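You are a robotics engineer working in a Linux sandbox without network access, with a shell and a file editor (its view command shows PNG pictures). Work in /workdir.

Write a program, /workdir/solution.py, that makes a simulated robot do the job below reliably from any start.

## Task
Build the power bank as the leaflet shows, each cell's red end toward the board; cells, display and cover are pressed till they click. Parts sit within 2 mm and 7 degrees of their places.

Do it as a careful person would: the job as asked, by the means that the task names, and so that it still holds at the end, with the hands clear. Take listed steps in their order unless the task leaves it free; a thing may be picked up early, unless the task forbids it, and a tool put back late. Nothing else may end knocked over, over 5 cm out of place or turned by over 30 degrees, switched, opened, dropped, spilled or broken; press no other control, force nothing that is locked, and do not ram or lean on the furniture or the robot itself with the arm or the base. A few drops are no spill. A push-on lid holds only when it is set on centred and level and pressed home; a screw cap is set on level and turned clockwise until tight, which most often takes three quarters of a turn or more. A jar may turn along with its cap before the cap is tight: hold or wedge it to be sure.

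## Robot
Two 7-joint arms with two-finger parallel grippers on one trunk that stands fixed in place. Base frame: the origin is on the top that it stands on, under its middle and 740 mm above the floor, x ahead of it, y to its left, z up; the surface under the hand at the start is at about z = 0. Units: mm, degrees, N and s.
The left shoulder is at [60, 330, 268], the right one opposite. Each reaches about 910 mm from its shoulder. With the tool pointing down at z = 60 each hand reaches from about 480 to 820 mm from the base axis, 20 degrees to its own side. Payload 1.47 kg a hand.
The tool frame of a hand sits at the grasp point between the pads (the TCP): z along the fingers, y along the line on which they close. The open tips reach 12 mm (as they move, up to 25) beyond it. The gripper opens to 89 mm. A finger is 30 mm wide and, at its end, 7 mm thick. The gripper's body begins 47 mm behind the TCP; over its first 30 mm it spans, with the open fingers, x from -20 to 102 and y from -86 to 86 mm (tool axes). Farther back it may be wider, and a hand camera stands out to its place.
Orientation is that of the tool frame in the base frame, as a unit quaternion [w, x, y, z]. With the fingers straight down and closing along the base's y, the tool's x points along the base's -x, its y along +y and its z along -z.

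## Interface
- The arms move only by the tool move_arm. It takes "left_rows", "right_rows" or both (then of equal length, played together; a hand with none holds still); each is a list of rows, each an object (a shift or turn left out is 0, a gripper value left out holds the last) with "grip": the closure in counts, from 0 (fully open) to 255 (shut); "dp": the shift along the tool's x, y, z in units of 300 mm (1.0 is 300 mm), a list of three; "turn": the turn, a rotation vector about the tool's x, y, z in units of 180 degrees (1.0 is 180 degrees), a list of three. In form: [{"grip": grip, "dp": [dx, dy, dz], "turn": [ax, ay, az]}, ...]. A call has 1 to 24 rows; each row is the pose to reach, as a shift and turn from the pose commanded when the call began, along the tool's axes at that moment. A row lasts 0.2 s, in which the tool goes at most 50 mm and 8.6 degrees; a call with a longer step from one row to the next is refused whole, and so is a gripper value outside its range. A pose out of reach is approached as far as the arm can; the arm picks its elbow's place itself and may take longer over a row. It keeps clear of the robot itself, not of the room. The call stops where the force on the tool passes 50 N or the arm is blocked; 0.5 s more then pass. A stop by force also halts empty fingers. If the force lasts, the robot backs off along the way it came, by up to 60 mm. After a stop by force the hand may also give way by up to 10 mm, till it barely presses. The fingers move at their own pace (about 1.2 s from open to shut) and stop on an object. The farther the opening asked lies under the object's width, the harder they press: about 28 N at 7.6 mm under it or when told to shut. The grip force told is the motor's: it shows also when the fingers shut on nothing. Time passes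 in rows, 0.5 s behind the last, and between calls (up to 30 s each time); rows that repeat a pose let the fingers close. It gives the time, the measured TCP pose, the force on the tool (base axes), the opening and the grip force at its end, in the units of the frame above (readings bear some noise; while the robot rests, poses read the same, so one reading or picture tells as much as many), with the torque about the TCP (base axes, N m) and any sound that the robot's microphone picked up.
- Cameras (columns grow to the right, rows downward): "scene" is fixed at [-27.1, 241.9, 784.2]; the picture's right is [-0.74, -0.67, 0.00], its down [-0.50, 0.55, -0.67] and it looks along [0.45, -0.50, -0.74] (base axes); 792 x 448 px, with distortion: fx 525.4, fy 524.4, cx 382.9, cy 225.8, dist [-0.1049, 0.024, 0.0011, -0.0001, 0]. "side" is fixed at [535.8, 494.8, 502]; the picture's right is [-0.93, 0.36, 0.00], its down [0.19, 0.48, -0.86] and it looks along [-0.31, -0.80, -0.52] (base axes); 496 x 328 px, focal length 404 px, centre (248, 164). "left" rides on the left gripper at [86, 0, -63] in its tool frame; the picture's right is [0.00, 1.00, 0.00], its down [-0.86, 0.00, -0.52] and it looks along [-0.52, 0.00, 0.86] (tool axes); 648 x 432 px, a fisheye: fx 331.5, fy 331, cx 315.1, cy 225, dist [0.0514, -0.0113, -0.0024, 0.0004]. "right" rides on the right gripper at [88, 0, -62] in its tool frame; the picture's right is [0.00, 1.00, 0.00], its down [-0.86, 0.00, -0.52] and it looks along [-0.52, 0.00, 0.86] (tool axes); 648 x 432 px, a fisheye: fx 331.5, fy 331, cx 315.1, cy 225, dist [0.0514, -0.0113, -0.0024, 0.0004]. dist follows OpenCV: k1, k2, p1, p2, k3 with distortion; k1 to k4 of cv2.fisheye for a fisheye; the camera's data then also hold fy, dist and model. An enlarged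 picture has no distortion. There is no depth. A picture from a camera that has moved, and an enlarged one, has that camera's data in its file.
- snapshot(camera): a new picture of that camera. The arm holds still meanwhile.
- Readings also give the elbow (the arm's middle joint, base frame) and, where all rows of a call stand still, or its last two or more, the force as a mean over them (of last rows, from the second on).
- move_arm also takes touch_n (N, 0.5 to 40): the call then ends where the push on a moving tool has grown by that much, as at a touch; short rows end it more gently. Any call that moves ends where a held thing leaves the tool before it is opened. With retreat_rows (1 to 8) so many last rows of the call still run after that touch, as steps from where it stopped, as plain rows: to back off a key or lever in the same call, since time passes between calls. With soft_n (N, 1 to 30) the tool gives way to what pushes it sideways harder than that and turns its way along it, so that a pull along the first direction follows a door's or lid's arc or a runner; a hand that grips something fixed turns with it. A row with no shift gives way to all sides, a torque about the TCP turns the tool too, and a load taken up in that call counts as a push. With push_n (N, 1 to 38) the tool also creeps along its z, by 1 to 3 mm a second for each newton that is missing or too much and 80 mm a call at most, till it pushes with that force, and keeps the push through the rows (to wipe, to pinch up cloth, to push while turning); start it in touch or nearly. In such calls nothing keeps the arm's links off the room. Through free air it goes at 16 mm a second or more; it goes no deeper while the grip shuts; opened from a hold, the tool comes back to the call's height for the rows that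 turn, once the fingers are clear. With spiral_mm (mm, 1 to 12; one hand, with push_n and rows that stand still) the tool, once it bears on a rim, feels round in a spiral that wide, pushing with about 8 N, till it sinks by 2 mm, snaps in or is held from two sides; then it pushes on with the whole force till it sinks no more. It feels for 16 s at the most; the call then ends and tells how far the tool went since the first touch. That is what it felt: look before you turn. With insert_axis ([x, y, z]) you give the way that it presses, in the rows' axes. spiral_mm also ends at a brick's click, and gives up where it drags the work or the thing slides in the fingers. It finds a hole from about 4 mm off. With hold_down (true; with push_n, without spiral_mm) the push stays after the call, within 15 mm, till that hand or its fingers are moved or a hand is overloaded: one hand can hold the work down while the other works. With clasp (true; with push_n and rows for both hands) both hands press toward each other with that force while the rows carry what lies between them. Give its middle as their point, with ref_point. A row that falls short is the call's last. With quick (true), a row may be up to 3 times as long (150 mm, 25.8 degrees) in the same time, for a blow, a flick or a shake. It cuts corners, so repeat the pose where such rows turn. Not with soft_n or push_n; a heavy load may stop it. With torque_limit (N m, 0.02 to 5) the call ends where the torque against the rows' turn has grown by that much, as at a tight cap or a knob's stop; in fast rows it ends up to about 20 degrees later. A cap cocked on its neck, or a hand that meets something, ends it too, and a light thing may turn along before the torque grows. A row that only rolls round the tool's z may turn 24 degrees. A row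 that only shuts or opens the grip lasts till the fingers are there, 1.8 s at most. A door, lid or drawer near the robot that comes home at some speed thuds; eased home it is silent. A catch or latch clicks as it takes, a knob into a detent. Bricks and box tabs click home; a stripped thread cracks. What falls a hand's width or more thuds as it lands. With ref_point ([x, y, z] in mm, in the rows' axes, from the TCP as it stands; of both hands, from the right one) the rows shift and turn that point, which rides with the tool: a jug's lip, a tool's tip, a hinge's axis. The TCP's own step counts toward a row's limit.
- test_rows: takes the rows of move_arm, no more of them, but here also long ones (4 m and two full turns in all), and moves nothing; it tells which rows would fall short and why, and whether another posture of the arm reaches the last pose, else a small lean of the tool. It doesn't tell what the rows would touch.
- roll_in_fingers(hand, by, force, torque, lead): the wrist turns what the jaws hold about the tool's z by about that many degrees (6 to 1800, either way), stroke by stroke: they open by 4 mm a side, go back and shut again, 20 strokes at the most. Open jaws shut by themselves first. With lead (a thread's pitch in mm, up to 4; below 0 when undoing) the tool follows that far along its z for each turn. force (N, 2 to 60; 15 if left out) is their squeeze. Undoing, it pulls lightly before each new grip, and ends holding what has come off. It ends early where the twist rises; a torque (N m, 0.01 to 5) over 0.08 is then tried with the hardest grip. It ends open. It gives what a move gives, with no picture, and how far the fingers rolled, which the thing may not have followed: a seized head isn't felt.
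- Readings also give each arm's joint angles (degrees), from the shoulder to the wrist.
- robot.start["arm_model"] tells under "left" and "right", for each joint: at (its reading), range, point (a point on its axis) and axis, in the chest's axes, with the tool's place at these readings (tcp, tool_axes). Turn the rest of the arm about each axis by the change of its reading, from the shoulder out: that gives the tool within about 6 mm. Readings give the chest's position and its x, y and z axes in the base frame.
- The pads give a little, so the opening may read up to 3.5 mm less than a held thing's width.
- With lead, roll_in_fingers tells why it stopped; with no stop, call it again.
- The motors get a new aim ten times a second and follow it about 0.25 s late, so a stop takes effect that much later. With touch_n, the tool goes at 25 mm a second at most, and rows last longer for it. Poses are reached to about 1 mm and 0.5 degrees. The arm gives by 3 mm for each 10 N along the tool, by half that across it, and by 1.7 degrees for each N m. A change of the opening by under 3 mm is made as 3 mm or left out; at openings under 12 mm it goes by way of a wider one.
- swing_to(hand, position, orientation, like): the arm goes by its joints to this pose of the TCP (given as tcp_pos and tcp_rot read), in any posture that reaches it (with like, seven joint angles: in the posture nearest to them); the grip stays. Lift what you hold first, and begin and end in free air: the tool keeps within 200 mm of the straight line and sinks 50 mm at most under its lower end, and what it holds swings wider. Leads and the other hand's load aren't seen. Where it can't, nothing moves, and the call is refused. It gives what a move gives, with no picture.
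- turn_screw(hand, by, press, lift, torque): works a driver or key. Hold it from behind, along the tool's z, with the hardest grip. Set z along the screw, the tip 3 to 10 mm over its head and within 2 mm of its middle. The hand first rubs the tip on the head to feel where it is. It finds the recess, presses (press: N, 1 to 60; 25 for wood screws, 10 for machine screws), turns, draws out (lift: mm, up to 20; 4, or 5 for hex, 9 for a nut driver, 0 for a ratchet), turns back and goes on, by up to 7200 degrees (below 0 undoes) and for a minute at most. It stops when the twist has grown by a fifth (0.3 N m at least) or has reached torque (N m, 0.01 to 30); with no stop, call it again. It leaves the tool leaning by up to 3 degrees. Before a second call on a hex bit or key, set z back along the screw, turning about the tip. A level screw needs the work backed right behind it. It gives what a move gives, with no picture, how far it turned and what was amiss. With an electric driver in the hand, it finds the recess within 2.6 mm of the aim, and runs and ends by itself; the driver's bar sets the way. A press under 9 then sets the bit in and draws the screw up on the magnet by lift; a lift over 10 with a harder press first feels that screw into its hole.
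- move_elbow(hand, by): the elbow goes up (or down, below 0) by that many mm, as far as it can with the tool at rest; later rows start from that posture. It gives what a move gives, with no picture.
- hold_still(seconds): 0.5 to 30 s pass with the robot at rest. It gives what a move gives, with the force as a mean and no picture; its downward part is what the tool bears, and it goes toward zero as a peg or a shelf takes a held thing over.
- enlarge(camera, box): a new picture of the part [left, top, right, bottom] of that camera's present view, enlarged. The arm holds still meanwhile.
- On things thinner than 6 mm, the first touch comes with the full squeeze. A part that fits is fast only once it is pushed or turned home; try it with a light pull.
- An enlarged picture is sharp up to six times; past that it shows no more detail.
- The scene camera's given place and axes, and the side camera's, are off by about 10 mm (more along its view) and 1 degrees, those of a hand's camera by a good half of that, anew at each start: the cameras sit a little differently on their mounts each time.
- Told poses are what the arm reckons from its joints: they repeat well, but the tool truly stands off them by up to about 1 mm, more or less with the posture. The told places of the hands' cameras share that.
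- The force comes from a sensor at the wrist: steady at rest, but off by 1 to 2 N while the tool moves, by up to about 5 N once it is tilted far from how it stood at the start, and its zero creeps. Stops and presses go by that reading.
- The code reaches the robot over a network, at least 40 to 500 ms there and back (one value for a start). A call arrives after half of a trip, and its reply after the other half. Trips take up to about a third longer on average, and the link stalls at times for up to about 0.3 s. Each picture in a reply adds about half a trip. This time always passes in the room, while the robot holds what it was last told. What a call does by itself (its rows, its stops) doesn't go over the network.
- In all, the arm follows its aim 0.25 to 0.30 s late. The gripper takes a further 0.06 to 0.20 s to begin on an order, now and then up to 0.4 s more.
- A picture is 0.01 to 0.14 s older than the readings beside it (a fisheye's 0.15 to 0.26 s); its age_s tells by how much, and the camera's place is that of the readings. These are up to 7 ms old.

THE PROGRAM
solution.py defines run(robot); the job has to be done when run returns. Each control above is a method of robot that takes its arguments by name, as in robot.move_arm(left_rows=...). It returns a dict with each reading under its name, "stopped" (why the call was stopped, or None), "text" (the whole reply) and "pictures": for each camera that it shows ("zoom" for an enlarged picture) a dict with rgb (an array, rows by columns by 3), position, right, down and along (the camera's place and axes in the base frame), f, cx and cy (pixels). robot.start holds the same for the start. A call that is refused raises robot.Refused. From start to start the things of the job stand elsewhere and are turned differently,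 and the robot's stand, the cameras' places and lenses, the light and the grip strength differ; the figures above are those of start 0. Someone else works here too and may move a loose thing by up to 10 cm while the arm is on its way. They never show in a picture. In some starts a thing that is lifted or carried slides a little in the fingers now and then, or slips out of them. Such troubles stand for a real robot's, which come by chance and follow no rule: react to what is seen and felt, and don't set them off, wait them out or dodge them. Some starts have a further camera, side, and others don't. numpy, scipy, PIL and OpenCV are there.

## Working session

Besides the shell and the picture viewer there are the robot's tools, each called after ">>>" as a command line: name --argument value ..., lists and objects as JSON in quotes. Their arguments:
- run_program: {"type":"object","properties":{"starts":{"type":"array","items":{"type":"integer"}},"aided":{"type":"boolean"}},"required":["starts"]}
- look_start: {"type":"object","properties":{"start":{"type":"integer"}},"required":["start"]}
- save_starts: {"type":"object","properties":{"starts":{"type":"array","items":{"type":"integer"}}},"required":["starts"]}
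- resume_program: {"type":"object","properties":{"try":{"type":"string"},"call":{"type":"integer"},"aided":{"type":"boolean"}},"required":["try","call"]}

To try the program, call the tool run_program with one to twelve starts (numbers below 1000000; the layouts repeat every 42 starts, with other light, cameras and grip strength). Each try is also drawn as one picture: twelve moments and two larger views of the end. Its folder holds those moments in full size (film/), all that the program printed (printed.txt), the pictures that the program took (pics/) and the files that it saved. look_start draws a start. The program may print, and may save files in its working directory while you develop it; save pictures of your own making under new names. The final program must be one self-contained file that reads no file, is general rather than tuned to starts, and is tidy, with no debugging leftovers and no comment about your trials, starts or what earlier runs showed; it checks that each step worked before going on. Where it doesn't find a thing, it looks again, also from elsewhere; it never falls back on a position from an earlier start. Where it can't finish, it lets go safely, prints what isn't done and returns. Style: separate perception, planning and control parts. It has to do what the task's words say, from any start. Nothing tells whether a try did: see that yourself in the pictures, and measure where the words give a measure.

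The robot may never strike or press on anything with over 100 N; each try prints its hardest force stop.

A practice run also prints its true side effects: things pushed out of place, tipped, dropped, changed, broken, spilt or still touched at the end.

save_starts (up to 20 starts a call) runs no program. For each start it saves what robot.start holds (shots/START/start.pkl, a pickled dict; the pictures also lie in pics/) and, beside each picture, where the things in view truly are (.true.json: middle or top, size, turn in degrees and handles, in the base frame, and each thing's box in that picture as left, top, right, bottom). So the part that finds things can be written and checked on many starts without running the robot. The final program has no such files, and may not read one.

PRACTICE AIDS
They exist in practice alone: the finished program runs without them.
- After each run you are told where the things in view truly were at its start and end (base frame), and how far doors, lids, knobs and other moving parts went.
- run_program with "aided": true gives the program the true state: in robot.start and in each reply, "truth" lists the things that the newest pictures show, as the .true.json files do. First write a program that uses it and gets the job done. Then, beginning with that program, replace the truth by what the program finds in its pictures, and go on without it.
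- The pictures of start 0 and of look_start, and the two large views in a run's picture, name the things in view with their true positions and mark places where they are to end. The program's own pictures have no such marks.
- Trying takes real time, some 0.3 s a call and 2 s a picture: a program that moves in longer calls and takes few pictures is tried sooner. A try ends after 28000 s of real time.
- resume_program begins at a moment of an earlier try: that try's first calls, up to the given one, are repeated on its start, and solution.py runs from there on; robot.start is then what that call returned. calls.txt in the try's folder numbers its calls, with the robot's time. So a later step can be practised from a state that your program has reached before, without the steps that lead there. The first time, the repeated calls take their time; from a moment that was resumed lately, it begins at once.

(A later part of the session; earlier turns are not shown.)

```bash
cd /workdir && cat src/h_grips.py src/i_hand.py
```

```text
@dataclass(eq=False)
class Grip:
    """A tool pose that takes a part, and where the part then is in the tool frame."""
    hold: Hold
    tool: np.ndarray
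    place: np.ndarray
    opening: float
    cost: float

    def back(self, length):
        return nudged(self.tool, (0, 0, -length, 0, 0, 0))

    @property
    def hover(self):
        return self.back(55)


def skewed_extent(shape, hold, skew):
    """How much farther a part reaches toward each finger when the hand is skewed against it."""
    half, length = hold.width / 2, shape.high[1 if hold.turn else 0]
    c, s = np.cos(np.radians(skew)), abs(np.sin(np.radians(skew)))
    return round(min(half * c + length * s, (half + 15 * s) / c) - half)


def all_grips(thing, tool_now, limit):
    """The grips of a thing up to a cost, the plainest first; of equals, the one that the tool turns less for."""
    grips, shape = [], thing.shape
    for hold in shape.holds:
        back, across = pose((0, 0, -tip_reach(hold.width))), rot('z', hold.turn)
        askew = [(rot('x', roll) @ rot('z', skew), abs(roll) * (1 if roll in shape.rolls else 5) + 2 * abs(skew),
                  skewed_extent(shape, hold, skew)) for roll in hold.rolls for skew in hold.skews]
        for pitch, flip in itertools.product(np.arange(-hold.pitch, hold.pitch + 1, 10), (0, 180)):
            lean = rot('y', pitch)
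            rotation = across @ lean @ rot('z', flip) @ DOWN
            # A leaning finger holds with its lower corner, which therefore comes near the middle.
            corner = 15 * np.sign(pitch) * (max(0.0, 1 - abs(pitch) / 40) * np.eye(3)[0] - lean[:, 0])
            sink = min(0.07 * abs(pitch), 2.4) * (shape.low[2] < 0)
            for (rank, level), offset in itertools.product(enumerate(hold.levels), hold.offsets):
                tool = pose(across @ (corner + (offset, 0, level - sink)), rotation) @ back
                cost = hold.cost + 0.4 * abs(offset - hold.offsets[0]) + 0.6 * abs(pitch) + 5 * rank
                # The shutting fingers turn a skewed part about this point, till it is square to them.
                pivot, place = np.array((0 if hold.turn else offset, 0, 0)), inverse(tool)
                grips += [Grip(hold, thing.pose @ pose(pivot - turn @ pivot, turn) @ tool, place,
                               hold.width + 2 * (play + wider), cost + more + tight)
                          for turn, more, wider in askew for play, tight in hold.plays
                          if cost + more + tight <= limit]
    return sorted(grips, key=lambda grip: grip.cost - grip.tool[:3, 0] @ tool_now[:3, 0])


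def clear_grips(planner, grips, others):
    """Those of the grips for which the hand has room, each with the swivels that reach it."""
    for first in range(0, len(grips), 120):
        batch, found = grips[first:first + 120], []
        for opening in {grip.opening for grip in batch}:
            group, load = [grip for grip in batch if grip.opening == opening], Load(opening)
            margins = planner.hand_margins(np.array([grip.tool for grip in group]), load, others)[0]
            group = list(itertools.compress(group, margins.min(axis=1) >= 0))
            if group:
                found += zip(group, planner.reachable(np.array([grip.tool for grip in group]), load))
        yield from sorted((entry for entry in found if entry[1].any()), key=lambda entry: batch.index(entry[0]))


def release_width(width):
    return width + 4.5


def seat_releases(planner, load, seat, things):
    """Tool poses from which the held part can be let go onto its seat, the gentlest first."""
    shape, found = load.shape, []
    falls = np.arange(0, shape.drop + 0.1, 0.5)
    for roll in shape.rolls:
        tools = np.array([seat @ pose((0, 0, shape.proud + fall), rot('x', roll)) @ inverse(load.place)
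                          for fall in falls])
        clear = planner.hand_margins(tools, Load(release_width(load.width)), things)[0].min(axis=1) >= 0
        if clear.any():
            found.append((falls[clear][0] + 0.5 * abs(roll), tools[clear][0]))
    return [tool for _, tool in sorted(found, key=lambda entry: entry[0])]


def free_places(planner, thing, others, ground):
    """Poses at which a thing could lie well in reach and well apart from the others; on even ground first."""
    shape, spots = thing.shape, np.mgrid[160:460:20, -330:30:20].reshape(2, -1).T
    radii = np.linalg.norm(spots - planner.arm.shoulder[:2], axis=1)
    footprint = grid((shape.low[0] - 4, shape.high[0] + 4), (shape.low[1] - 12, shape.high[1] + 12), 0, (13, 5))
    found = []
    for (x, y), turn in itertools.product(spots[(radii > 280) & (radii < 440)], (0, 30, -30, 60, -60, 90, -90, 180)):
        place = flat_pose(x, y, 1.5 - shape.low[2], yaw_of(thing.pose) + turn)
        points = apply(place, footprint)
        if all(other.gap(points).min() > 12 for other in others) and planner.room.gap(points).min() > 70:
            evenness = ground.evenness(points[thing.gap(points) > 10])
            found.append((distance(place, thing.pose) + 0.3 * abs(turn) - 3000 * min(evenness, 0.97), place))
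    return [place for _, place in sorted(found, key=lambda entry: entry[0])]


def set_down_poses(load, places, clearance):
    """The tool poses that bring the held part to one of the places and leave the hand so high over the bench."""
    tools, spheres = np.reshape(places, (-1, 4, 4)) @ inverse(load.place), hand_spheres(load.width)
    return tools[np.min(tools[:, 2, :3] @ spheres[:, :3].T + tools[:, 2, 3:] - spheres[:, 3], axis=1) > clearance]


def as_held(tool, thing, places):
    """The tool poses that bring a held thing down at one of the places just as it is turned."""
    height = thing.outline()[:, 2].min()
    return [shifted(tool, (*(place[:2, 3] - thing.pose[:2, 3]), -height)) for place in places[:400]]


def lies_on(part, case):
    """Whether some of a part is over the case."""
    points = apply(inverse(case.pose), np.r_[part.outline(), [part.middle]])
    return bool(np.any(np.all(np.abs(points[:, :2]) < np.array(case.shape.high[:2]) - 2, axis=1)))


def spacing(a, b):
    """About how far two things are apart."""
    low, high = a.shape.low, a.shape.high
    points = grid((low[0], high[0]), (low[1], high[1]), a.shape.middle[2], (9, 3))
    return float(b.gap(apply(a.pose, points)).min())


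def pick_moves(thing, grip, others, hovering):
    empty, held = Load(grip.opening), Load(grip.hold.width, thing.shape, grip.place)
    above = grip.back(APPROACH[0]) if hovering else grip.hover
    return [Move(above, empty, (thing, *others), free=not hovering), Move(grip.tool, empty, others),
            Move(raised(grip.tool, CARRY), held, others)]


def place_moves(load, release, others):
    return [Move(raised(release, 40), load, others, free=True), Move(release, load, others)]


@dataclass
class Transfer:
    begin: Beginning
    grip: Grip
    release: np.ndarray


def plan_transfer(planner, here, thing, grips, others, releases, hovering):
    """A way to take a thing by one of the grips and bring it to one of releases(load).

    A hand that hovers already keeps its posture, and may use up some of the margins left for the unforeseen."""
    tried, slack = [], 5.0 * hovering
    for grip, swivels in clear_grips(planner, grips, others):
        if sum(angle_between(grip.tool, tool) < 1 for tool in tried) >= 2:
            continue
        load = Load(grip.hold.width, thing.shape, grip.place)
        goals = planner.in_reach(releases(load)[:24], load)[:3]
        if not len(goals):
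            continue
        for begin in [here] if hovering else planner.beginnings(here, swivels):
            angles = planner.rehearse(begin.angles, begin.tool, pick_moves(thing, grip, others, hovering), slack)
            for goal in goals if angles is not None else ():
                lifted = raised(grip.tool, CARRY)
                if planner.rehearse(angles, lifted, place_moves(load, goal, others), slack) is not None:
                    return Transfer(begin, grip, goal)
        tried.append(grip.tool)
        if len(tried) > 30:
            break
    return None


def tip_poses(spot, leans):
    """Tool poses that put the shut finger tips on a spot: with each pitch and roll, their lowest edge."""
    return [spot @ pose(rotation=rot('z', turn) @ rot('y', pitch) @ rot('x', roll) @ DOWN)
            @ pose((15 * np.sign(pitch), 7 * np.sign(roll), -tip_reach(0)))
            for pitch, roll in leans for turn in range(0, 360, 30)]


def press_poses(spot, tool_now, lean):
    """Tool poses that press on a spot; along its x and least turned first."""
    return sorted(tip_poses(spot, {(lean, 0), (-lean, 0)}),
                  key=lambda tool: -tool[:3, 0] @ tool_now[:3, 0] - 9 * abs(tool[:3, 0] @ spot[:3, 0]))


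def shoves(planner, thing, others):
    """Ways to move a thing with the shut finger tips to where it has several grips; the shortest first.

    Each is a shift and the tool poses that it may begin from: behind the thing, or else bearing on its top."""
    shape, shut, yaw = thing.shape, Load(0), yaw_of(thing.pose)
    leans = itertools.product((0, 20, -20, 40, -40, 55, -55), (0, 12, -12, 25, -25, 40, -40))
    tips = np.array(tip_poses(flat_pose(0, 0, 0, yaw), sorted(leans, key=np.linalg.norm)))
    body = apply(thing.pose, grid(*np.c_[shape.low, shape.high][:2], shape.middle[2], (7, 5)))
    grips = all_grips(thing, planner.hub, 70)

    def clear(tools, things):
        return tools[planner.hand_margins(tools, shut, things)[0].min(axis=1) >= 0]

    tops = apply(thing.pose, np.outer((0, -0.65, 0.65), (shape.high[0], 0, 0)) + (0, 0, shape.high[2] + 1))
    on_it = planner.in_reach(clear(np.concatenate([pose(top) @ tips for top in tops]), (thing, *others)), shut)
    for length, heading in itertools.product((2.5, 5, 8, 12, 18, 30, 60, 100, 150), range(0, 360, 30)):
        way = rot('z', yaw + heading)[:, 0]
        swept = body + np.linspace(0, length, 9)[:, None, None] * way
        gaps = np.min([planner.room.gap(swept), *(other.gap(swept) for other in others)], axis=(0, 2))
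        moved = clear_grips(planner, [replace(grip, tool=shifted(grip.tool, length * way)) for grip in grips], others)
        if gaps.min() < min(gaps[0], 0) - 1 or len(list(itertools.islice(moved, 6))) < 6:
            continue
        rear = np.r_[thing.middle[:2] - np.max((thing.middle - body) @ way) * way[:2], thing.outline()[:, 2].min() + 6]
        behind = planner.in_reach(clear(pose(rear - 18 * way) @ tips, (thing, *others)), shut)
        for tools, shift in ((behind, (length + 11) * way), (on_it, length * way)):
            for _ in range(4):
                tools = clear(pose(shift / 4) @ tools, others)
            if len(tools):
                yield shift, pose(-shift) @ tools[:8]


def workable(planner, place, lean):
    """Whether the hand can bring every part to a case at this pose and press it, leaning no more than so."""
    for shape, seat in STEPS:
        part = Thing(shape, place @ seat)
        grips = all_grips(part, planner.hub, 0.6 * lean + 1)
        if (next(clear_grips(planner, grips, ()), None) is None
                or not len(planner.in_reach(press_poses(part.face, planner.hub, lean), Load(0)))):
            return False
    return True


def look_pose(mount, point, distance_mm, heading, pitch=0.0, roll=0.0):
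    """The tool pose from which the camera (at 'mount' in the tool frame) has a point in its middle."""
    rotation = rot('z', heading) @ DOWN @ rot('y', pitch) @ rot('x', roll)
    return pose(point - rotation @ apply(mount, (0, 0, distance_mm)), rotation)


def looks_at(planner, mount, load, point, distance_mm):
    """The tool poses in reach from which the camera sees a point; the plainest first."""
    return planner.in_reach([look_pose(mount, point, distance_mm, 180 + planner.bearing(point) + turn, pitch, roll)
                             for pitch, roll in ((0, 0), (20, 0), (5, 20), (5, -20), (-15, 0), (35, 0))
                             for turn in (0, 35, -35, 70, -70, 105, -105, 140, -140)], load)


def most_varied(tools, count):
    """Some of the tool poses that differ most in their turn, in the order of their headings."""
    chosen = list(tools[:1])
    while len(chosen) < min(count, len(tools)):
        ways = np.array([np.r_[tool[:3, 0], 3 * tool[:3, 2]] for tool in (*chosen, *tools)])
        gaps = np.linalg.norm(ways[len(chosen):, None] - ways[:len(chosen)], axis=-1).min(axis=1)
        chosen.append(tools[gaps.argmax()])
    return sorted(chosen, key=lambda tool: wrap(course_of(tool)[3] - course_of(tools[0])[3]))


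def vantage(planner, bearing, radius, height, pitch):
    """A tool pose high over the bench, with the camera on the side away from the arm's base."""
    x, y, _ = planner.arm.shoulder + rot('z', bearing) @ (radius, 0, 0)
    return pose((x, y, height), rot('z', bearing + 180) @ DOWN @ rot('y', pitch))


# ======================================================================== control

class Trouble(Exception):
    """Something didn't go as planned; the step begins again with a fresh look, at the thing if one is named."""

    def __init__(self, message, thing=None, weight=1):
        super().__init__(message)
        self.thing, self.weight = thing, weight


class NoWay(Trouble):
    def __init__(self):
        super().__init__('there is no clear way')


class Hand:
    """One hand with its camera: its last readings, its moves and its pictures."""

    def __init__(self, robot, side):
        self.robot, self.side = robot, side
        self.camera, self.clicks, self.settled = Camera(), 0, True
        self._read(robot.start)
        self.lens = View(robot.snapshot(camera=side)['pictures'][side], self.camera)
        self.mount = inverse(self.pose) @ self.lens.told

    def _read(self, reply):
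        w, x, y, z = reply[self.side + '_tcp_rot']
        self.pose = pose(reply[self.side + '_tcp_pos'], Rotation.from_quat((x, y, z, w)).as_matrix())
        self.angles = np.array(reply[self.side + '_joint angles'], float)
        self.force = np.array(reply[self.side + '_wrist_force'], float)
        self.width, self.stopped = reply[self.side + '_width'], reply['stopped']
        self.clicks += any(word in str(reply.get('heard')) for word in ('snap', 'click'))

    def _call(self, control, **arguments):
        self.settled = False
        try:
            self._read(control(**arguments))
        except self.robot.Refused as refusal:
            raise Trouble(f'the robot refused a move: {refusal}') from None

    def _rows(self, rows, **options):
        self._call(self.robot.move_arm, **{self.side + '_rows': rows}, **options)

    def run(self, path, **options):
        """Go along tool poses that begin at the present one; tells whether nothing stopped the hand."""
        for first in range(1, len(path), 24):
            goals = path[first:first + 24]
            steps = [difference(self.pose, goal) for goal in goals]
            self._rows([{'dp': (step[:3] / 300).tolist(), 'turn': (step[3:] / 180).tolist()} for step in steps],
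                       **options)
            if self.stopped or distance(self.pose, goals[-1]) > 8 or angle_between(self.pose, goals[-1]) > 4:
                return False
        return True

    def set_width(self, width):
        self._rows([{'grip': int(np.clip(round(255 * (1 - width / OPEN)), 0, 255))}])

    def swing(self, tool, angles):
        x, y, z, w = Rotation.from_matrix(tool[:3, :3]).as_quat().tolist()
        self._call(self.robot.swing_to, hand=self.side, position=tool[:3, 3].tolist(),
                   orientation=[w, x, y, z], like=angles.tolist())

    def settle(self):
        if not self.settled:
            self._call(self.robot.hold_still, seconds=0.5)
            self.settled = True

    def _view(self, picture):
        view, half, tip = View(picture, self.camera), self.width / 2, tip_reach(self.width)
        for sign in (-1, 1):
            for inner, outer, low, high in ((1.2, 13, -40, tip + 1), (1.2, 36, -60, tip - 30)):
                ys = sorted((sign * (half + inner), sign * (half + outer)))
                view.blockers.append((self.pose, (-16.5, ys[0], low), (16.5, ys[1], high)))
        view.blockers.append((self.pose, (-21, -60, -120), (21, 60, -44)))
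        return view

    def snapshot(self):
        self.settle()
        return self._view(self.robot.snapshot(camera=self.side)['pictures'][self.side])

    def zoom(self, points, margin=6.0):
        """An enlarged picture round some points, which has 'margin' mm to spare; None if they're out of view."""
        self.settle()
        eye = nudged(self.pose @ self.mount, self.camera.error)
        pixels = self.lens.project(points, eye)
        spare = margin * self.lens.focal[0] / np.linalg.norm(np.mean(points, axis=0) - eye[:3, 3])
        low, high = np.maximum(pixels.min(axis=0) - spare, 0), np.minimum(pixels.max(axis=0) + spare, self.lens.size)
        if np.any(high - low < 8):
            return None
        size = np.minimum(max(108, *(high - low)), self.lens.size)
        corner = np.clip((low + high - size) / 2, 0, self.lens.size - size)
        box = np.r_[corner, corner + size].tolist()
        return self._view(self.robot.enlarge(camera=self.side, box=box)['pictures']['zoom'])


def park(hand, arm):
    """Raise the hand that isn't needed and swing it out to its own side."""
    begin = course_of(hand.pose)
    away = begin[:2] - arm.shoulder[:2]
    bearing, goal = np.degrees(np.arctan2(away[1], away[0])), 25.0
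    courses = [begin, np.r_[begin[:2] - 40 * unit(away), max(begin[2], 380), begin[3:]]]
    for share in (0.33, 0.67, 1):
        turn = share * (goal - bearing)
        radius = (1 - share) * (np.linalg.norm(away) - 40) + share * 330
        place = arm.shoulder + rot('z', bearing + turn) @ (radius, 0, 0)
        courses.append(np.r_[place[:2], 400, begin[3] + turn, 0, 0])
    return hand.run(path_through(courses))


class Pilot:
    """Moves the working hand along planned ways and knows what it holds."""
    PIECE = 10     # rows after which the arm's posture is checked
    SLACK = 5.0    # how much of the planner's margins may be used up on the way

    def __init__(self, hand, planner):
        self.hand, self.planner = hand, planner
        self.held = None

    @property
    def load(self):
        return self.held or Load(self.hand.width)

    @property
    def carried(self):
        return Thing(self.held.shape, self.hand.pose @ self.held.place)

    @property
    def here(self):
        return Beginning(self.hand.angles, self.hand.pose)

    def make(self, move):
        """Make a move piece by piece, and plan anew if the arm takes a posture from which the rest isn't clear."""
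        path = None
        for _ in range(40):
            if path is None or not self.is_clear(path, move.things):
                path = self.path_for(move)
            self.follow(path[:self.PIECE + 1])
            path = path[self.PIECE:]
            if len(path) < 2:
                return
        raise NoWay()

    def is_clear(self, path, things=()):
        return self.planner.first_clear(self.hand.angles, [path], self.load, things, self.SLACK) is not None

    def path_for(self, move):
        """A clear path for a move; a cornered elbow is swung free first."""
        hand, planner = self.hand, self.planner
        for _ in range(2):
            for slack in (0, self.SLACK):
                found = planner.path_for(hand.angles, hand.pose, move, slack)
                if found:
                    return found[0]
            way_out = move.free and planner.way_out(self.here, move, self.SLACK)
            if not way_out:
                break
            hand.swing(way_out.tool, way_out.angles)
            self.check_hold()
        raise NoWay()

    def follow(self, path):
        arrived = self.hand.run(path)
        self.check_hold()
        if not arrived:
            raise Trouble(self.hand.stopped or 'the arm fell short')

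    def slide(self, goal, stride):
        path = straight_path(self.hand.pose, goal, stride)
        if not self.is_clear(path):
            raise NoWay()
        self.follow(path)

    def begin(self, begin, things):
        """Take up a posture. The arm leaves out a small change of it, so that goes by way of another one."""
        hand = self.hand
        if begin.swing:
            self.make(Move(raised(begin.tool, 50), self.load, things, free=True))
            if np.abs(hand.angles - begin.angles).max() < 20:
                hand.swing(hand.pose, max(self.planner.hub_postures[:3], key=lambda to: abs(to[2] - hand.angles[2])))
            hand.swing(begin.tool, begin.angles)
            self.check_hold()

    def go_to_any(self, goals, things):
        """Go through free air to the first of these tool poses that can be reached; tells whether one could."""
        moves = [Move(goal, self.load, things, free=True) for goal in goals]
        for _ in range(3):
            found = self.planner.first_possible(self.here, moves)
            if found is None:
                break
            begin, index = found
            try:
                self.begin(begin, things)
                self.make(moves.pop(index))
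                return True
            except NoWay:
                continue
        return False

    def open_to(self, width, things):
        """Move the empty fingers; where they have no room for that, over the middle of the bench."""
        if abs(self.hand.width - width) > 1.5:
            if self.planner.hand_margins(self.hand.pose, Load(width), things)[0].min() < -1:
                self.make(Move(self.planner.hub, self.load, things, free=True))
            self.hand.set_width(width)

    def feel_to(self, goal, force, stride=2.0):
        """Go straight toward a pose until something is touched; tells how many mm are left."""
        self.hand.run(straight_path(self.hand.pose, goal, stride), touch_n=force)
        self.check_hold()
        return distance(self.hand.pose, goal) if self.hand.stopped else 0.0

    def back_off(self, length=45.0):
        """Draw the hand back as far as the arm has room: along the fingers if it is empty, else straight up."""
        tool = self.hand.pose
        path = straight_path(tool, raised(tool, length) if self.held else nudged(tool, (0, 0, -length, 0, 0, 0)), 8.0)
        while len(path) > 1 and not self.is_clear(path):
            path = path[:-1]
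        self.follow(path)

    def holds(self, width):
        return -3.5 < self.hand.width - width < 2.0

    def close_on(self, thing, grip):
        """From near the hover pose: go down round the thing and shut the fingers on it."""
        hand = self.hand
        if abs(hand.width - grip.opening) > 1.5:
            hand.set_width(grip.opening)
        self.follow(path_through(courses_through(hand.pose, *map(grip.back, APPROACH)), 12.0))
        if self.feel_to(grip.tool, 4.0, 2.5) > 2.5:
            raise Trouble(f'the fingers met something on the way to the {thing.shape.name}', thing)
        reached = hand.pose
        hand.set_width(grip.hold.width - 9)
        if not self.holds(grip.hold.width):
            shut = hand.width
            hand.set_width(grip.opening)
            raise Trouble(f'the fingers shut at {shut:.0f} mm, not on the {thing.shape.name}', thing)
        short = difference(reached, grip.tool)[:3] * (1, 0, 1)
        self.held = Load(grip.hold.width, thing.shape, shifted(grip.place, short))

    def check_hold(self):
        if self.held and not self.holds(self.held.width):
            lost, self.held = self.carried, None
            raise Trouble(f'the {lost.shape.name} slipped out of the fingers', lost)

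    def let_go(self):
        """Open the fingers a little and draw them back; gives the thing as it was left."""
        thing = self.carried
        self.hand.set_width(release_width(self.held.width))
        self.held = None
        self.back_off()
        return thing
```

```bash
cd /workdir && cat src/b_parts.py | sed -n 1,480p
```

```text
# ======================================================================== parts

BENCH = ((0, -500), (680, 180))    # corners of the area in which the parts may lie

# Mixes of red, green, blue and tealness that are higher on the inner side of an edge than on the outer side.
DARK = (-0.33, -0.34, -0.33, 0.0)
BLACK = (-0.33, -0.34, -0.33, -2.0)
WHITE = (0.0, 0.5, 0.5, 0.0)
NOT_WHITE = (0.0, -0.5, -0.5, 0.0)
PALE = (0.0, 0.0, 1.0, 0.0)
RED = (1.0, -1.0, 0.0, 0.0)
WARM = (1.0, 0.0, 0.0, 0.0)
TEAL = (-1.0, 1.0, 0.0, 0.0)
MAGENTA = (0.5, -1.0, 0.5, 0.0)
RED_NOT_PURPLE = (0.7, 0.0, -0.7, 0.0)
GREEN = (-0.3, 0.7, -0.9, 0.0)
BLUE = (-1.0, 0.0, 1.0, 0.0)
ANY = (0.0, 0.0, 0.0, 0.0)    # for an edge whose outer side may be lighter or darker


@dataclass
class Edges:
    """Points on a thing's edges, with the way along, the way out and the colour inside."""
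    points: np.ndarray
    along: np.ndarray
    out: np.ndarray
    colour: np.ndarray

    def __getitem__(self, keep):
        return Edges(self.points[keep], self.along[keep], self.out[keep], self.colour[keep])

    def __len__(self):
        return len(self.points)

    @staticmethod
    def join(pieces):
        return Edges(*(np.concatenate([getattr(piece, name) for piece in pieces])
                       for name in ('points', 'along', 'out', 'colour')))

    def moved(self, place):
        return Edges(apply(place, self.points), self.along @ place[:3, :3].T, self.out @ place[:3, :3].T, self.colour)

    def facing(self, eye):
        return np.sum((eye - self.points) * self.out, axis=1) > 0


def line(a, b, out, colour, gap=1.0, margin=0.5):
    a, b = np.asarray(a, float), np.asarray(b, float)
    length = np.linalg.norm(b - a)
    count = max(2, int((length - 2 * margin) / gap + 1.437))
    share = np.linspace(margin, length - margin, count)[:, None] / length
    return Edges(a + share * (b - a), *(np.tile(np.asarray(v, float), (count, 1))
                                        for v in (unit(b - a), out, colour)))


def mirrored(lines):
    """Lines, each as (from, to, way out, colour), and their mirror images across y."""
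    return Edges.join([line(*(np.multiply(v, (1, sign, 1)) for v in (a, b, out)), colour, 0.6, 0.3)
                       for a, b, out, colour in lines for sign in (1, -1)])


def rectangle(xs, ys, z, colour, gap=1.0, margin=0.5, sides='xXyY'):
    """Edges of a level rectangle; x and y name its low sides, X and Y its high ones."""
    (x0, x1), (y0, y1) = sorted(xs), sorted(ys)
    ends = {'x': ((x0, y0), (x0, y1), (-1, 0, 0)), 'X': ((x1, y0), (x1, y1), (1, 0, 0)),
            'y': ((x0, y0), (x1, y0), (0, -1, 0)), 'Y': ((x0, y1), (x1, y1), (0, 1, 0))}
    return Edges.join([line((*ends[s][0], z), (*ends[s][1], z), ends[s][2], colour, gap, margin)
                       for s in sides])


def silhouette(xs, ys, zs, colour, eye, gap=1.0, margin=0.5, sides='xXyY'):
    """Outline of an upright box: the top of the walls turned away, the foot of the others."""
    foot, top = (rectangle(xs, ys, z, colour, gap, margin, sides) for z in zs)
    return Edges.join([foot[foot.facing(eye)], top[~top.facing(eye)]])


def ring(x, radius, angles, axial, radial, colour):
    """An arc round the x axis whose way out is axial or radial."""
    c, s, ones = np.cos(angles), np.sin(angles), np.ones(len(angles))
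    return Edges(np.c_[x * ones, radius * c, radius * s], np.c_[0 * c, -s, c],
                 np.c_[axial * ones, radial * c, radial * s], np.tile(colour, (len(angles), 1)))


def grid(xs, ys, z, counts):
    return np.array([(x, y, z) for x in np.linspace(*xs, counts[0]) for y in np.linspace(*ys, counts[1])])


def patch(tint, xs, ys, z, counts=(3, 3)):
    """A level grid of points that show one tint ('!' before it: any other)."""
    return tint, grid(xs, ys, z, counts)


def reddish(colours):
    r, g, b = colours.T
    return (r - g > 0.12 * (r + g)) & (r > b)


@dataclass
class Hold:
    """A way to take a part: across its y (turn 0) or its x (turn 90), the finger tips down to a level.

    The hand may be offset along the part, rolled and skewed against it, and pitched by up to so much."""
    turn: float
    width: float
    levels: tuple
    offsets: tuple
    rolls: tuple = (0,)
    skews: tuple = (0,)
    pitch: float = 30
    cost: float = 0.0
    plays: tuple = ((5.5, 0), (2.7, 7))    # how far the open fingers may pass from the part, each with its cost


def cramped_holds(x, y, z):
    """Ways to take a small block that reaches so far from its frame, for where the fingers have little room."""
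    return tuple(Hold(turn, 2 * half, (max(z - 5, 2.6), z - 3.5), tuple(length * np.array((0, 0.4, -0.4, 0.8, -0.8))),
                      pitch=50, cost=23, plays=(*Hold.plays, (1.4, 20)))
                 for turn, half, length in ((0, y, x), (90, x, y)))


class Shape:
    """A kind of thing: its box, its edges as seen from an eye, and the walls that hide them."""
    name, low, high, walls, holds = '', (0, 0, 0), (0, 0, 0), (), ()
    patches = ()    # how it looks from afar; the first patch is the one that is sought first
    ground = ()     # patches of what lies round it at its usual place
    level = 1.5     # about how high its frame is when it lies on the bench
    spread = (6, 6, 4, 1.5, 1.5, 10)    # how far off a guess of its pose may be, along and about each axis
    settled = (6, 6, 4, 0.01, 0.01, 10)    # the same if it lies flat
    tolerance = 0.25    # how far an edge in a picture may be from its place
    evidence = 0.6      # the share of its edges that must be there for it to count as seen
    twin = None     # a pose, in its own frame, in which it looks much the same
    yaws, vagueness = (-180, 180), 12    # the turns in which it is sought, and how far off that may leave them
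    rolls = (0,)    # turns about its x that make no difference to it
    proud = 0.0     # how far over its seat it rests before the click
    drop = 1.5      # how far over that it may be let go
    presses = ()    # the forces with which it is pressed home, one after the other
    play = (1.6, 1.6, 3.0, 7, 7, 5)    # how far off its seat it may rest, along and about each axis
    fallen = ()     # its shapes when it has fallen on another face; from afar they all look like the first
    tips = ()       # of such a shape: turns about its y from which it tips onto a face nearer to the upright

    def edges(self, eye):
        raise NotImplementedError

    def gap(self, points):
        return box_distance(points, np.eye(4), self.low, self.high)

    def outline(self):
        return corners(self.low, self.high)

    def solids(self):
        """Boxes that hide what is behind the thing."""
        return [(self.low, self.high)]

    def has_colours(self, sample, eye):
        """Whether the colours in view, which sample(points) gives, may be its own."""
        return True

    def tipped(self):
        """The poses from which it tips onto the spot where it lay."""
        turned = [pose(rotation=rot('y', angle)) for angle in self.tips]
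        pivots = [min(apply(place, self.outline()), key=lambda corner: corner[2]) for place in turned]
        return [shifted(place, (-np.sign(angle) * self.high[0] - x, 0, self.drop - z))
                for angle, place, (x, _, z) in zip(self.tips, turned, pivots)]

    @property
    def middle(self):
        return (np.array(self.low) + self.high) / 2


class Case(Shape):
    name, low, high = 'case', (-88.8, -23.5, 0), (88.8, 23.5, 13)
    settled, vagueness = (3, 3, 0.4, 0.2, 0.2, 3), 4
    RIM, DIVIDER, FLOOR = 9.8, 11.9, 2.0
    BAYS, LANES = (-20.8, 50.0), (-11.05, 11.05)
    BOARD_SEAT = pose((-71.55, 0, 7.0))
    COVER_SEAT = pose((0, 0, RIM))
    WALLS = ([((-89, 21.4, 0), (89, 23.3, 9.4)), ((-89, -23.3, 0), (89, -21.4, 9.4)), ((-86, -20, 0), (-84.5, 20, 9))]
             + [((x - 2.6, -20, 0), (x + 2.6, 20, 11.5)) for x in (-56.3, 14.6, 85.4)]
             + [((x + dx - 3.3, -1.8, 0), (x + dx + 3.3, 1.8, 11)) for x in BAYS for dx in (-23.9, 23.9)])
    holds = (Hold(0, 47, (2.5,), (0, 15, -15, 30, -30, 50, -50, 68, -68)),)
    patches = (patch('teal', (14, 15), (-12, 12), 9, (1, 3)), patch('vivid', (-50, 80), (-14, 14), 8, (8, 3)),
               patch('red', (-49, -43), (-11, 11), 7, (2, 2)), patch('red', (22, 28), (-11, 11), 7, (2, 2)),
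               patch('teal', (85, 86), (-14, 14), 8, (1, 4)), patch('!teal', (-80, 80), (-30, 30), 6, (8, 2)),
               patch('!teal', (-95, 95), (-15, 15), 6, (2, 3)))

    def __init__(self, content=()):
        """The content, each part's shape with its place, hides some edges; the cells bring their own."""
        self.cells = [(shape, place) for shape, place in content if isinstance(shape, Cell)]
        taken = [tuple(place[:2, 3]) for _, place in self.cells]
        self.marks = [piece for spot in itertools.product(self.BAYS, self.LANES) if spot not in taken
                      for piece in self._marks(*spot)]
        self.tolerance = 0.4 if self.cells else Shape.tolerance
        self.walls = self.WALLS + [(place[:3, 3] + low, place[:3, 3] + high)
                                   for shape, place in content for low, high in shape.solids()]

    def _marks(self, x, y):
        yield rectangle((x - 30, x - 17.95), (y - 7, y + 7), self.FLOOR, RED, 1.5, 1.5)
        yield rectangle((x + 20.8, x + 28.9), (y - 0.9, y + 0.9), self.FLOOR, WARM, 1.5, 0.6)
        x, y = x - 24.15, y + 0.8
        for sign, tip in ((-1, 'xy'), (1, 'XY')):
            yield rectangle((x + sign * 0.9, x + sign * 4.2), (y - 0.9, y + 0.9), self.FLOOR, WHITE, 1, 0.6,
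                            'yY' + tip[0])
            yield rectangle((x - 0.9, x + 0.9), (y + sign * 0.9, y + sign * 4.2), self.FLOOR, WHITE, 1, 0.6,
                            'xX' + tip[1])

    def edges(self, eye):
        outer = Edges.join([silhouette((-88.8, 88.8), (-23.5, 23.5), (1.0, self.RIM), TEAL, eye, gap, 7.5, sides)
                            for gap, sides in ((2, 'yY'), (0.8, 'xX'))])
        inner = rectangle((-86.9, 86.9), (-21.6, 21.6), self.RIM, DARK, 2, 6, 'xyY')
        pieces = [*self.marks, outer, inner[~inner.facing(eye)]]
        for shape, place in self.cells:
            cell = shape.edges(apply(inverse(place), eye)).moved(place)
            # Of a cell's long edges, only an outer and upper one stands out well.
            sharp = (cell.out[:, 1] * place[1, 3] > 0) & (cell.out[:, 2] > 0)
            pieces.append(cell[sharp | (np.abs(cell.along[:, 0]) < 0.9)])
        return Edges.join(pieces)

    def gap(self, points):
        solids = [((-88.8, -23.5, 0), (88.8, 23.5, self.RIM)), ((-88.8, -4, 0), (-86, 4, 13)),
                  ((9, -23.5, 0), (20, 23.5, 13)), ((82.8, -23.5, 0), (88.8, 23.5, 13)),
                  ((-58.4, -21, 0), (-53.7, 21, self.DIVIDER))]
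        return np.min([box_distance(points, np.eye(4), *solid) for solid in solids], axis=0)

    def solids(self):
        return self.walls

    @classmethod
    def cell_seat(cls, bay, lane):
        return pose((cls.BAYS[bay], cls.LANES[lane], cls.FLOOR + Cell.RADIUS))


class HollowCase(Case):
    """The case for finger tips that reach into its bays. Its walls and ribs count thicker than they are."""

    def gap(self, points):
        def from_box(*box):
            return box_distance(points, np.eye(4), *box)

        solid = np.minimum(super().gap(points), from_box((-88.8, -29.5, 0), (88.8, 29.5, self.RIM)))
        bays = [-from_box((x - 32.3, -20.8, self.FLOOR), (x + 32.3, 20.8, 99)) for x in self.BAYS]
        ribs = [from_box((x + dx - 3.3, -3, 0), (x + dx + 3.3, 3, 11)) for x in self.BAYS for dx in (-23.9, 23.9)]
        return np.min([np.max([solid, *bays], axis=0), *ribs], axis=0)


class BoardUpsideDown(Shape):
    """A plain green plate."""
    name, low, high = 'board', (-12.5, -18, 0), (12.5, 18, 7.2)
    holds = (Hold(0, 36, (2.2,), (0, 9.5, -9.5), pitch=60), *cramped_holds(*high))
    spread, evidence, tips, drop, yaws = (6, 6, 4, 5, 5, 10), 0.7, (103, -103), 4.5, (-90, 90)
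    patches = (patch('green', (-9, 9), (-15, 15), 7, (3, 5)), patch('!green', (-17, 17), (-12, 12), 7, (2, 3)),
               patch('!green', (-8, 8), (-23, 23), 7, (3, 2)))

    def edges(self, eye):
        return silhouette((-12.5, 12.5), (-18, 18), (5.7, 7.2), GREEN, eye)

    def has_colours(self, sample, eye):
        r, g, b = sample(self.patches[0][1]).T
        return np.sum(g > 1.2 * np.maximum(r, b)) > 8


class Board(Shape):
    name, low, high = 'board', (-12.5, -18, 0), (12.5, 18, 7)
    fallen = (BoardUpsideDown(),)
    DISPLAY_SEAT = pose((4.8, 0, 4.9))
    GLARE = 1.4    # against the dark inside of the case its shells look larger, and so nearer by this much
    holds = (Hold(0, 36, (2.6,), (-4, 0)), *cramped_holds(*high))
    drop, level, twin, play = 4.0, 7.0, flat_pose(-15.7, 0, 0, 180), (1.5, 1.5, 2.0, 5, 5, 5)
    patches = (patch('light', (-9.5, -6), (7, 14), 7, (2, 3)), patch('light', (-9.5, -6), (-14, -7), 7, (2, 3)),
               patch('dark', (1, 10), (-15, 15), 6, (3, 5)), patch('!light', (-9, -6), (0, 0), 5, (3, 1)))
    ground = (patch('!light', (-17, -17), (-14, 14), 3, (1, 5)), patch('!light', (-8, -8), (-22, 22), 3, (1, 2)),
              patch('!dark', (18, 18), (-14, 14), 0, (1, 4)))

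    def has_colours(self, sample, eye):
        """The USB shells are much lighter than what lies behind them."""
        shells, frame = (sample(grid(xs, (-15, 15), 7, (2, 4))) for xs in ((-9.5, -6), (1, 10)))
        return min(len(shells), len(frame)) < 4 or np.median(shells) > 1.4 * np.median(frame)

    def edges(self, eye):
        """The two USB shells, the black blocks and frame behind them, and the foot of the green board."""
        lines = [((-11.5, 3.26, 6.8), (-4, 3.26, 6.8), (0, -1, 0), WARM)]
        outer = mirrored([((-11.5, 17.6, 6.8), (-4, 17.6, 6.8), (0, 1, 0), WARM),
                          ((-1, 17.8, 6.8), (11.5, 17.8, 6.8), (0, 1, 0), BLACK)])
        if eye[0] < 0:
            lines += [((-3.45, 4, 6.8), (-3.45, 17, 6.8), (1, 0, 0), WARM),
                      ((11.9, 14.8, 6.65), (11.9, 17.4, 6.65), (1, 0, 0), BLACK),
                      ((11.9, 0, 6.7), (11.9, 13, 6.7), (1, 0, 0), BLACK),
                      ((-12.5, 0, 0), (-12.5, 17.5, 0), (-1, 0, 0), GREEN)]
        else:
            lines += [((-3.45, 4, 7.3), (-3.45, 17, 7.3), (1, 0, 0), WARM),
                      ((-12.2, 4, 7.15), (-12.2, 17, 7.15), (-1, 0, 0), WARM),
                      ((12.3, 0, 0), (12.3, 17.5, 0), (1, 0, 0), GREEN)]
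        if eye[0] < -12.5 - 0.3 * eye[2]:
            lines += [((-12.5, 5.5, 4.1), (-12.5, 15.7, 4.1), (0, 0, -1), BLUE),
                      ((-12.5, 16.7, 2.2), (-12.5, 16.7, 6), (0, 1, 0), DARK)]
        return Edges.join([mirrored(lines), outer[~outer.facing(eye)]])


class DisplayOnFace(Shape):
    """A plain white block."""
    name, low, high = 'display', (-6, -12, 0), (6, 12, 8)
    holds = (Hold(0, 24, (2.2, 3.0), (0, 2, -2), pitch=60), *cramped_holds(*high))
    spread, evidence, tips, yaws = (6, 6, 4, 5, 5, 10), 0.7, (74, -74, 68, -68), (-90, 90)
    patches = (patch('white', (-2, 2), (-4, 4), 9, (2, 3)), patch('white', (-2.5, 2.5), (-9.5, 9.5), 9, (3, 2)),
               patch('!white', (-8.5, 8.5), (-10, 10), 9, (2, 6)), patch('!white', (-4, 4), (-16, 16), 9, (3, 2)))

    def edges(self, eye):
        (x, y, z), top = self.high, self.high[2] - 0.2
        ridges = rectangle((0.2 - x, x - 0.2), (0.2 - y, y - 0.2), top, WHITE, 0.8, 0.8)
        steep = np.sum(unit(eye - ridges.points) * ridges.out, axis=1) > 0.2
        return Edges.join([ridges[steep], silhouette((-x, x), (-y, y), (0.2, z - 0.2), ANY, eye, 0.8, 0.8)])

    def has_colours(self, sample, eye):
        x, y, z = self.high
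        top = sample(grid((2 - x, x - 2), (2 - y, y - 2), z, (3, 9)))
        return len(top) > 17 and np.percentile(top, 20) > 0.6 * np.percentile(top, 80) and not reddish(top).any()


class DisplayOnEdge(DisplayOnFace):
    """It stands on a long side or on an end, with its face toward +x (side 1) or -x (side -1)."""

    def __init__(self, side, width, height):
        self.low, self.high = (-4, -width / 2, 0), (4, width / 2, height)
        self.holds = (Hold(0, width, (height - 8,), (0,), pitch=60), *cramped_holds(*self.high))
        self.side, self.tips = side, (-66 * side, -56 * side)
        self.vagueness = 90 if height > width else Shape.vagueness

    def edges(self, eye):
        _, y, z = self.high
        face = rectangle((1.1 - z / 2, z / 2 - 1.1), (1.1 - y, y - 1.1), 3.95, NOT_WHITE, 0.6)
        shown = [face.moved(pose(self.middle, rot('y', 90 * self.side)))] * int(self.side * unit(eye)[0] > 0.25)
        uprights = [line((3.75 * a, (y - 0.25) * b, 0), (3.75 * a, (y - 0.25) * b, z), (a, b, 0), ANY, 0.8, 1.5)
                    for a in (-1, 1) for b in (-1, 1) if (a * eye[0] > 4) != (b * eye[1] > y)]
        return Edges.join([super().edges(eye), *shown, *uprights])

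    def has_colours(self, sample, eye):
        """The red mark shows on the side in view only if that is the face."""
        _, y, z = self.high
        ends = sample(list(itertools.product([4 * np.sign(eye[0])], (3 - y, y - 3), (3, z - 3))))
        unclear = len(ends) < 4 or abs(unit(eye)[0]) < 0.15
        return super().has_colours(sample, eye) and (unclear or reddish(ends).any() == (self.side * eye[0] > 0))


class Display(Shape):
    name, low, high = 'display', (-6, -12, 0), (6, 12, 8)
    fallen = (DisplayOnFace(), *(DisplayOnEdge(side, *size) for size in ((24, 12), (12, 24)) for side in (-1, 1)))
    holds = (Hold(0, 24, (3.0,), (0,)), Hold(90, 12, (3.0,), (0,), cost=10), *cramped_holds(*high))
    proud, level, drop, presses, twin = 1.2, 7.0, 3.0, (14, 22, 30), flat_pose(0, 18, 0, 180)
    patches = (patch('red', (-2.5, 2.5), (9, 9), 8, (3, 1)), patch('dark', (-2.5, 2.5), (-8, 3), 8, (2, 4)),
               patch('!red', (-4, 4), (15, 18), 6, (3, 2)), patch('!red', (-9, 9), (6, 12), 6, (2, 2)),
               patch('!vivid', (-2, 2), (-7, 2), 8, (2, 4)))
    ground = (patch('!dark', (-7, 7), (-9, 5), 6, (2, 4)), patch('!dark', (-3, 3), (-13, -13), 6, (3, 1)))

    def edges(self, eye):
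        return Edges.join([rectangle((-5, 5), (6.9, 10.95), 7.95, RED, 0.5),
                           rectangle((-4.92, 4.92), (-10.9, 6.95), 7.95, DARK, 0.6, 0.5, 'xXy'),
                           silhouette((-6.03, 6.03), (-12, 12), (0.6, 7.65), ANY, eye, 0.8, 0.8)])

    def has_colours(self, sample, eye):
        """The mark is red, and the rest of the face is grey."""
        mark, rest = (sample(grid((-3, 3), ys, 8, (3, 4))) for ys in ((8.3, 9.5), (-9, 4)))
        grey = np.ptp(rest, axis=1) < 0.25 * rest.max(axis=1) + 10
        return reddish(mark).sum() >= 0.6 * len(mark) and grey.sum() >= 0.7 * len(rest)


class Cell(Shape):
    name, low, high = 'cell', (-32.5, -9.2, -9.2), (32.5, 9.2, 9.2)
    RADIUS = 9.2
    holds = (Hold(0, 18.4, (-4.5, -3.0), (0, 8, -8, 16, -16, 23, -23), (0, 8, -8, 15, -15), pitch=50),
             Hold(90, 65, (-4.5,), (0, 5, -5, 9, -9, 12, -12, 14, -14), skews=(0, 12, -12), pitch=50, cost=18),
             Hold(0, 18.4, (-4.5,), (0, 12, -12, 22, -22), skews=(15, -15, 30, -30, 42, -42), pitch=50))
    rolls, proud, drop, level = (0, 8, -8, 15, -15), 7.3, 7.0, 10.5
    spread, play, presses = (6, 6, 4, 0.01, 4, 10), (3.5, 3.5, 3.6, 180, 7, 6), (15, 23, 32)
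    patches = (patch('red', (-29, -25), (-4, 4), 5, (2, 3)), patch('purple', (-17, 0), (-5, 5), 4),
               patch('purple', (8, 27), (-5, 5), 4), patch('!purple', (-12, 28), (-14, 14), 0, (5, 2)))

    def gap(self, points):
        return np.maximum(np.abs(points[..., 0]) - 32.5, np.hypot(points[..., 1], points[..., 2]) - self.RADIUS)

    def solids(self):
        return [((-31.4, -y, -z), (31.4, y, z)) for y, z in ((8.55, 2.5), (6.3, 6.3), (2.5, 8.55))]

    def has_colours(self, sample, eye):
        """The end toward -x is the red one."""
        arc = np.arctan2(eye[2], eye[1]) + np.radians((-35, -15, 15, 35))
        ends = [sample([(sign * x, 9 * np.cos(angle), 9 * np.sin(angle)) for x in (24.5, 26.5) for angle in arc])
                @ (1, 0, -1) for sign in (-1, 1)]
        return min(map(len, ends)) < 2 or np.median(ends[0]) > np.median(ends[1])

    def edges(self, eye):
        bearing = np.arctan2(eye[2], eye[1])
        half = np.arccos(min(1.0, self.RADIUS / max(np.hypot(eye[1], eye[2]), 1e-6)))
        arc = bearing + np.radians(np.linspace(-65, 65, 25))
        pieces = [ring(-22.0, 9.1, arc, 1, 0, RED_NOT_PURPLE)]
        for sign, rim, pole, colour in ((-1, (-31.6, 8.85), (-32.05, 4.5), RED),
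                                        (1, (32.2, 8.55), (32.5, 6.45), MAGENTA)):
            out = np.array([0, np.cos(bearing + sign * half), np.sin(bearing + sign * half)])
            pieces.append(line(9.05 * out + (-27, 0, 0), 9.05 * out + (31, 0, 0), out, MAGENTA, 1.2))
            if sign * eye[0] > 34:
                pieces.append(ring(*rim, arc + np.pi, 0, 1, MAGENTA))
            else:
                pieces.append(ring(*rim, arc, sign, 0, MAGENTA))
            if sign * eye[0] > 32 + 0.5 * np.hypot(eye[1], eye[2]):
                pieces.append(ring(*pole, np.radians(np.arange(0, 360, 10)), 0, -1, colour))
        return Edges.join(pieces)


class Cover(Shape):
    name, low, high = 'cover', (-88.8, -23.5, 0), (88.8, 23.5, 13)
    holds, proud = (Hold(0, 47, (3.5, 4.5), (0, 15, -15, 30, -30, 50, -50, 68, -68), (0, 5, -5)),), 1.3
    play, presses, vagueness = (1.8, 1.8, 3.0, 4, 2, 1.5), (24, 32, 40), 4
    patches = (patch('dark', (-70, -64), (-4, 4), 13, (2, 2)), patch('dark', (-73.5, -60), (-11.5, 11.5), 13, (3, 4)),
               patch('light', (-82, -52), (-13, 13), 13, (2, 4)), patch('light', (-74, -60), (-19, 19), 13, (3, 2)),
               patch('light', (-45, 80), (-16, 16), 13, (8, 3)))

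    def edges(self, eye):
        return Edges.join([rectangle((-76.85, -56.85), (-14.95, 14.95), 13, DARK, 0.7, 3)]
                          + [silhouette((-88.8, 88.8), (-23.45, 23.45), (-0.2, 11.65), PALE, eye, gap, 7.5, sides)
                             for gap, sides in ((2, 'yY'), (0.8, 'xX'))])


class Leaflet(Shape):
    """It leans on a stand; its x runs along its foot, its y away from the reader."""
    name, low, high = 'leaflet', (-210, -96.5, 0), (210, 96.5, 265)
    FOOT, UP, OUT = np.array([0, -96.5, 0]), unit((0, 150, 265)), unit((0, -265, 150))
    SHEET = pose(FOOT, np.c_[(1, 0, 0), UP, OUT])
    level, yaws = 0.0, (-112, -68)

    def __init__(self):
        drawn = (patch('purple', (-164, -132), (60, 77), 0), patch('teal', (-150, -124), (36, 45), 0),
                 patch('!vivid', (-160, -120), (96, 106), 0), patch('dark', (-85, -83), (73, 78), 0, (1, 2)),
                 patch('dark', (17, 19), (81, 86), 0, (1, 2)), patch('dark', (117, 118), (65, 72), 0, (1, 2)),
                 patch('teal', (-40, -6), (156, 182), 0), patch('teal', (68, 96), (155, 178), 0),
                 patch('purple', (140, 172), (194, 212), 0))
        self.patches = tuple((tint, apply(self.SHEET, points)) for tint, points in drawn)

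    def gap(self, points):
        beside = np.abs(points[..., 0]) - self.high[0]
        before = np.maximum(super().gap(points * (0, 1, 1)), (points - self.FOOT) @ self.OUT)
        return np.where((beside > 0) & (before > 0), np.hypot(beside, before), np.maximum(beside, before))


@dataclass(eq=False)
class Thing:
    shape: Shape
    pose: np.ndarray

    def gap(self, points):
        return self.shape.gap(apply(inverse(self.pose), points))

    def outline(self):
        return apply(self.pose, self.shape.outline())

    @property
    def middle(self):
        return apply(self.pose, self.shape.middle)

    @property
    def face(self):
        """The pose of the middle of its upper side."""
        return self.pose @ pose((0, 0, self.shape.high[2]))

    @property
    def top(self):
        return float(self.outline()[:, 2].max())


CASE, BOARD, DISPLAY, CELL, COVER, LEAFLET = Case(), Board(), Display(), Cell(), Cover(), Leaflet()

# The leaflet's steps: each part with its seat in the case.
STEPS = ((BOARD, Case.BOARD_SEAT), (DISPLAY, Case.BOARD_SEAT @ Board.DISPLAY_SEAT),
         *((CELL, Case.cell_seat(bay, lane)) for bay in (0, 1) for lane in (0, 1)), (COVER, Case.COVER_SEAT))
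```

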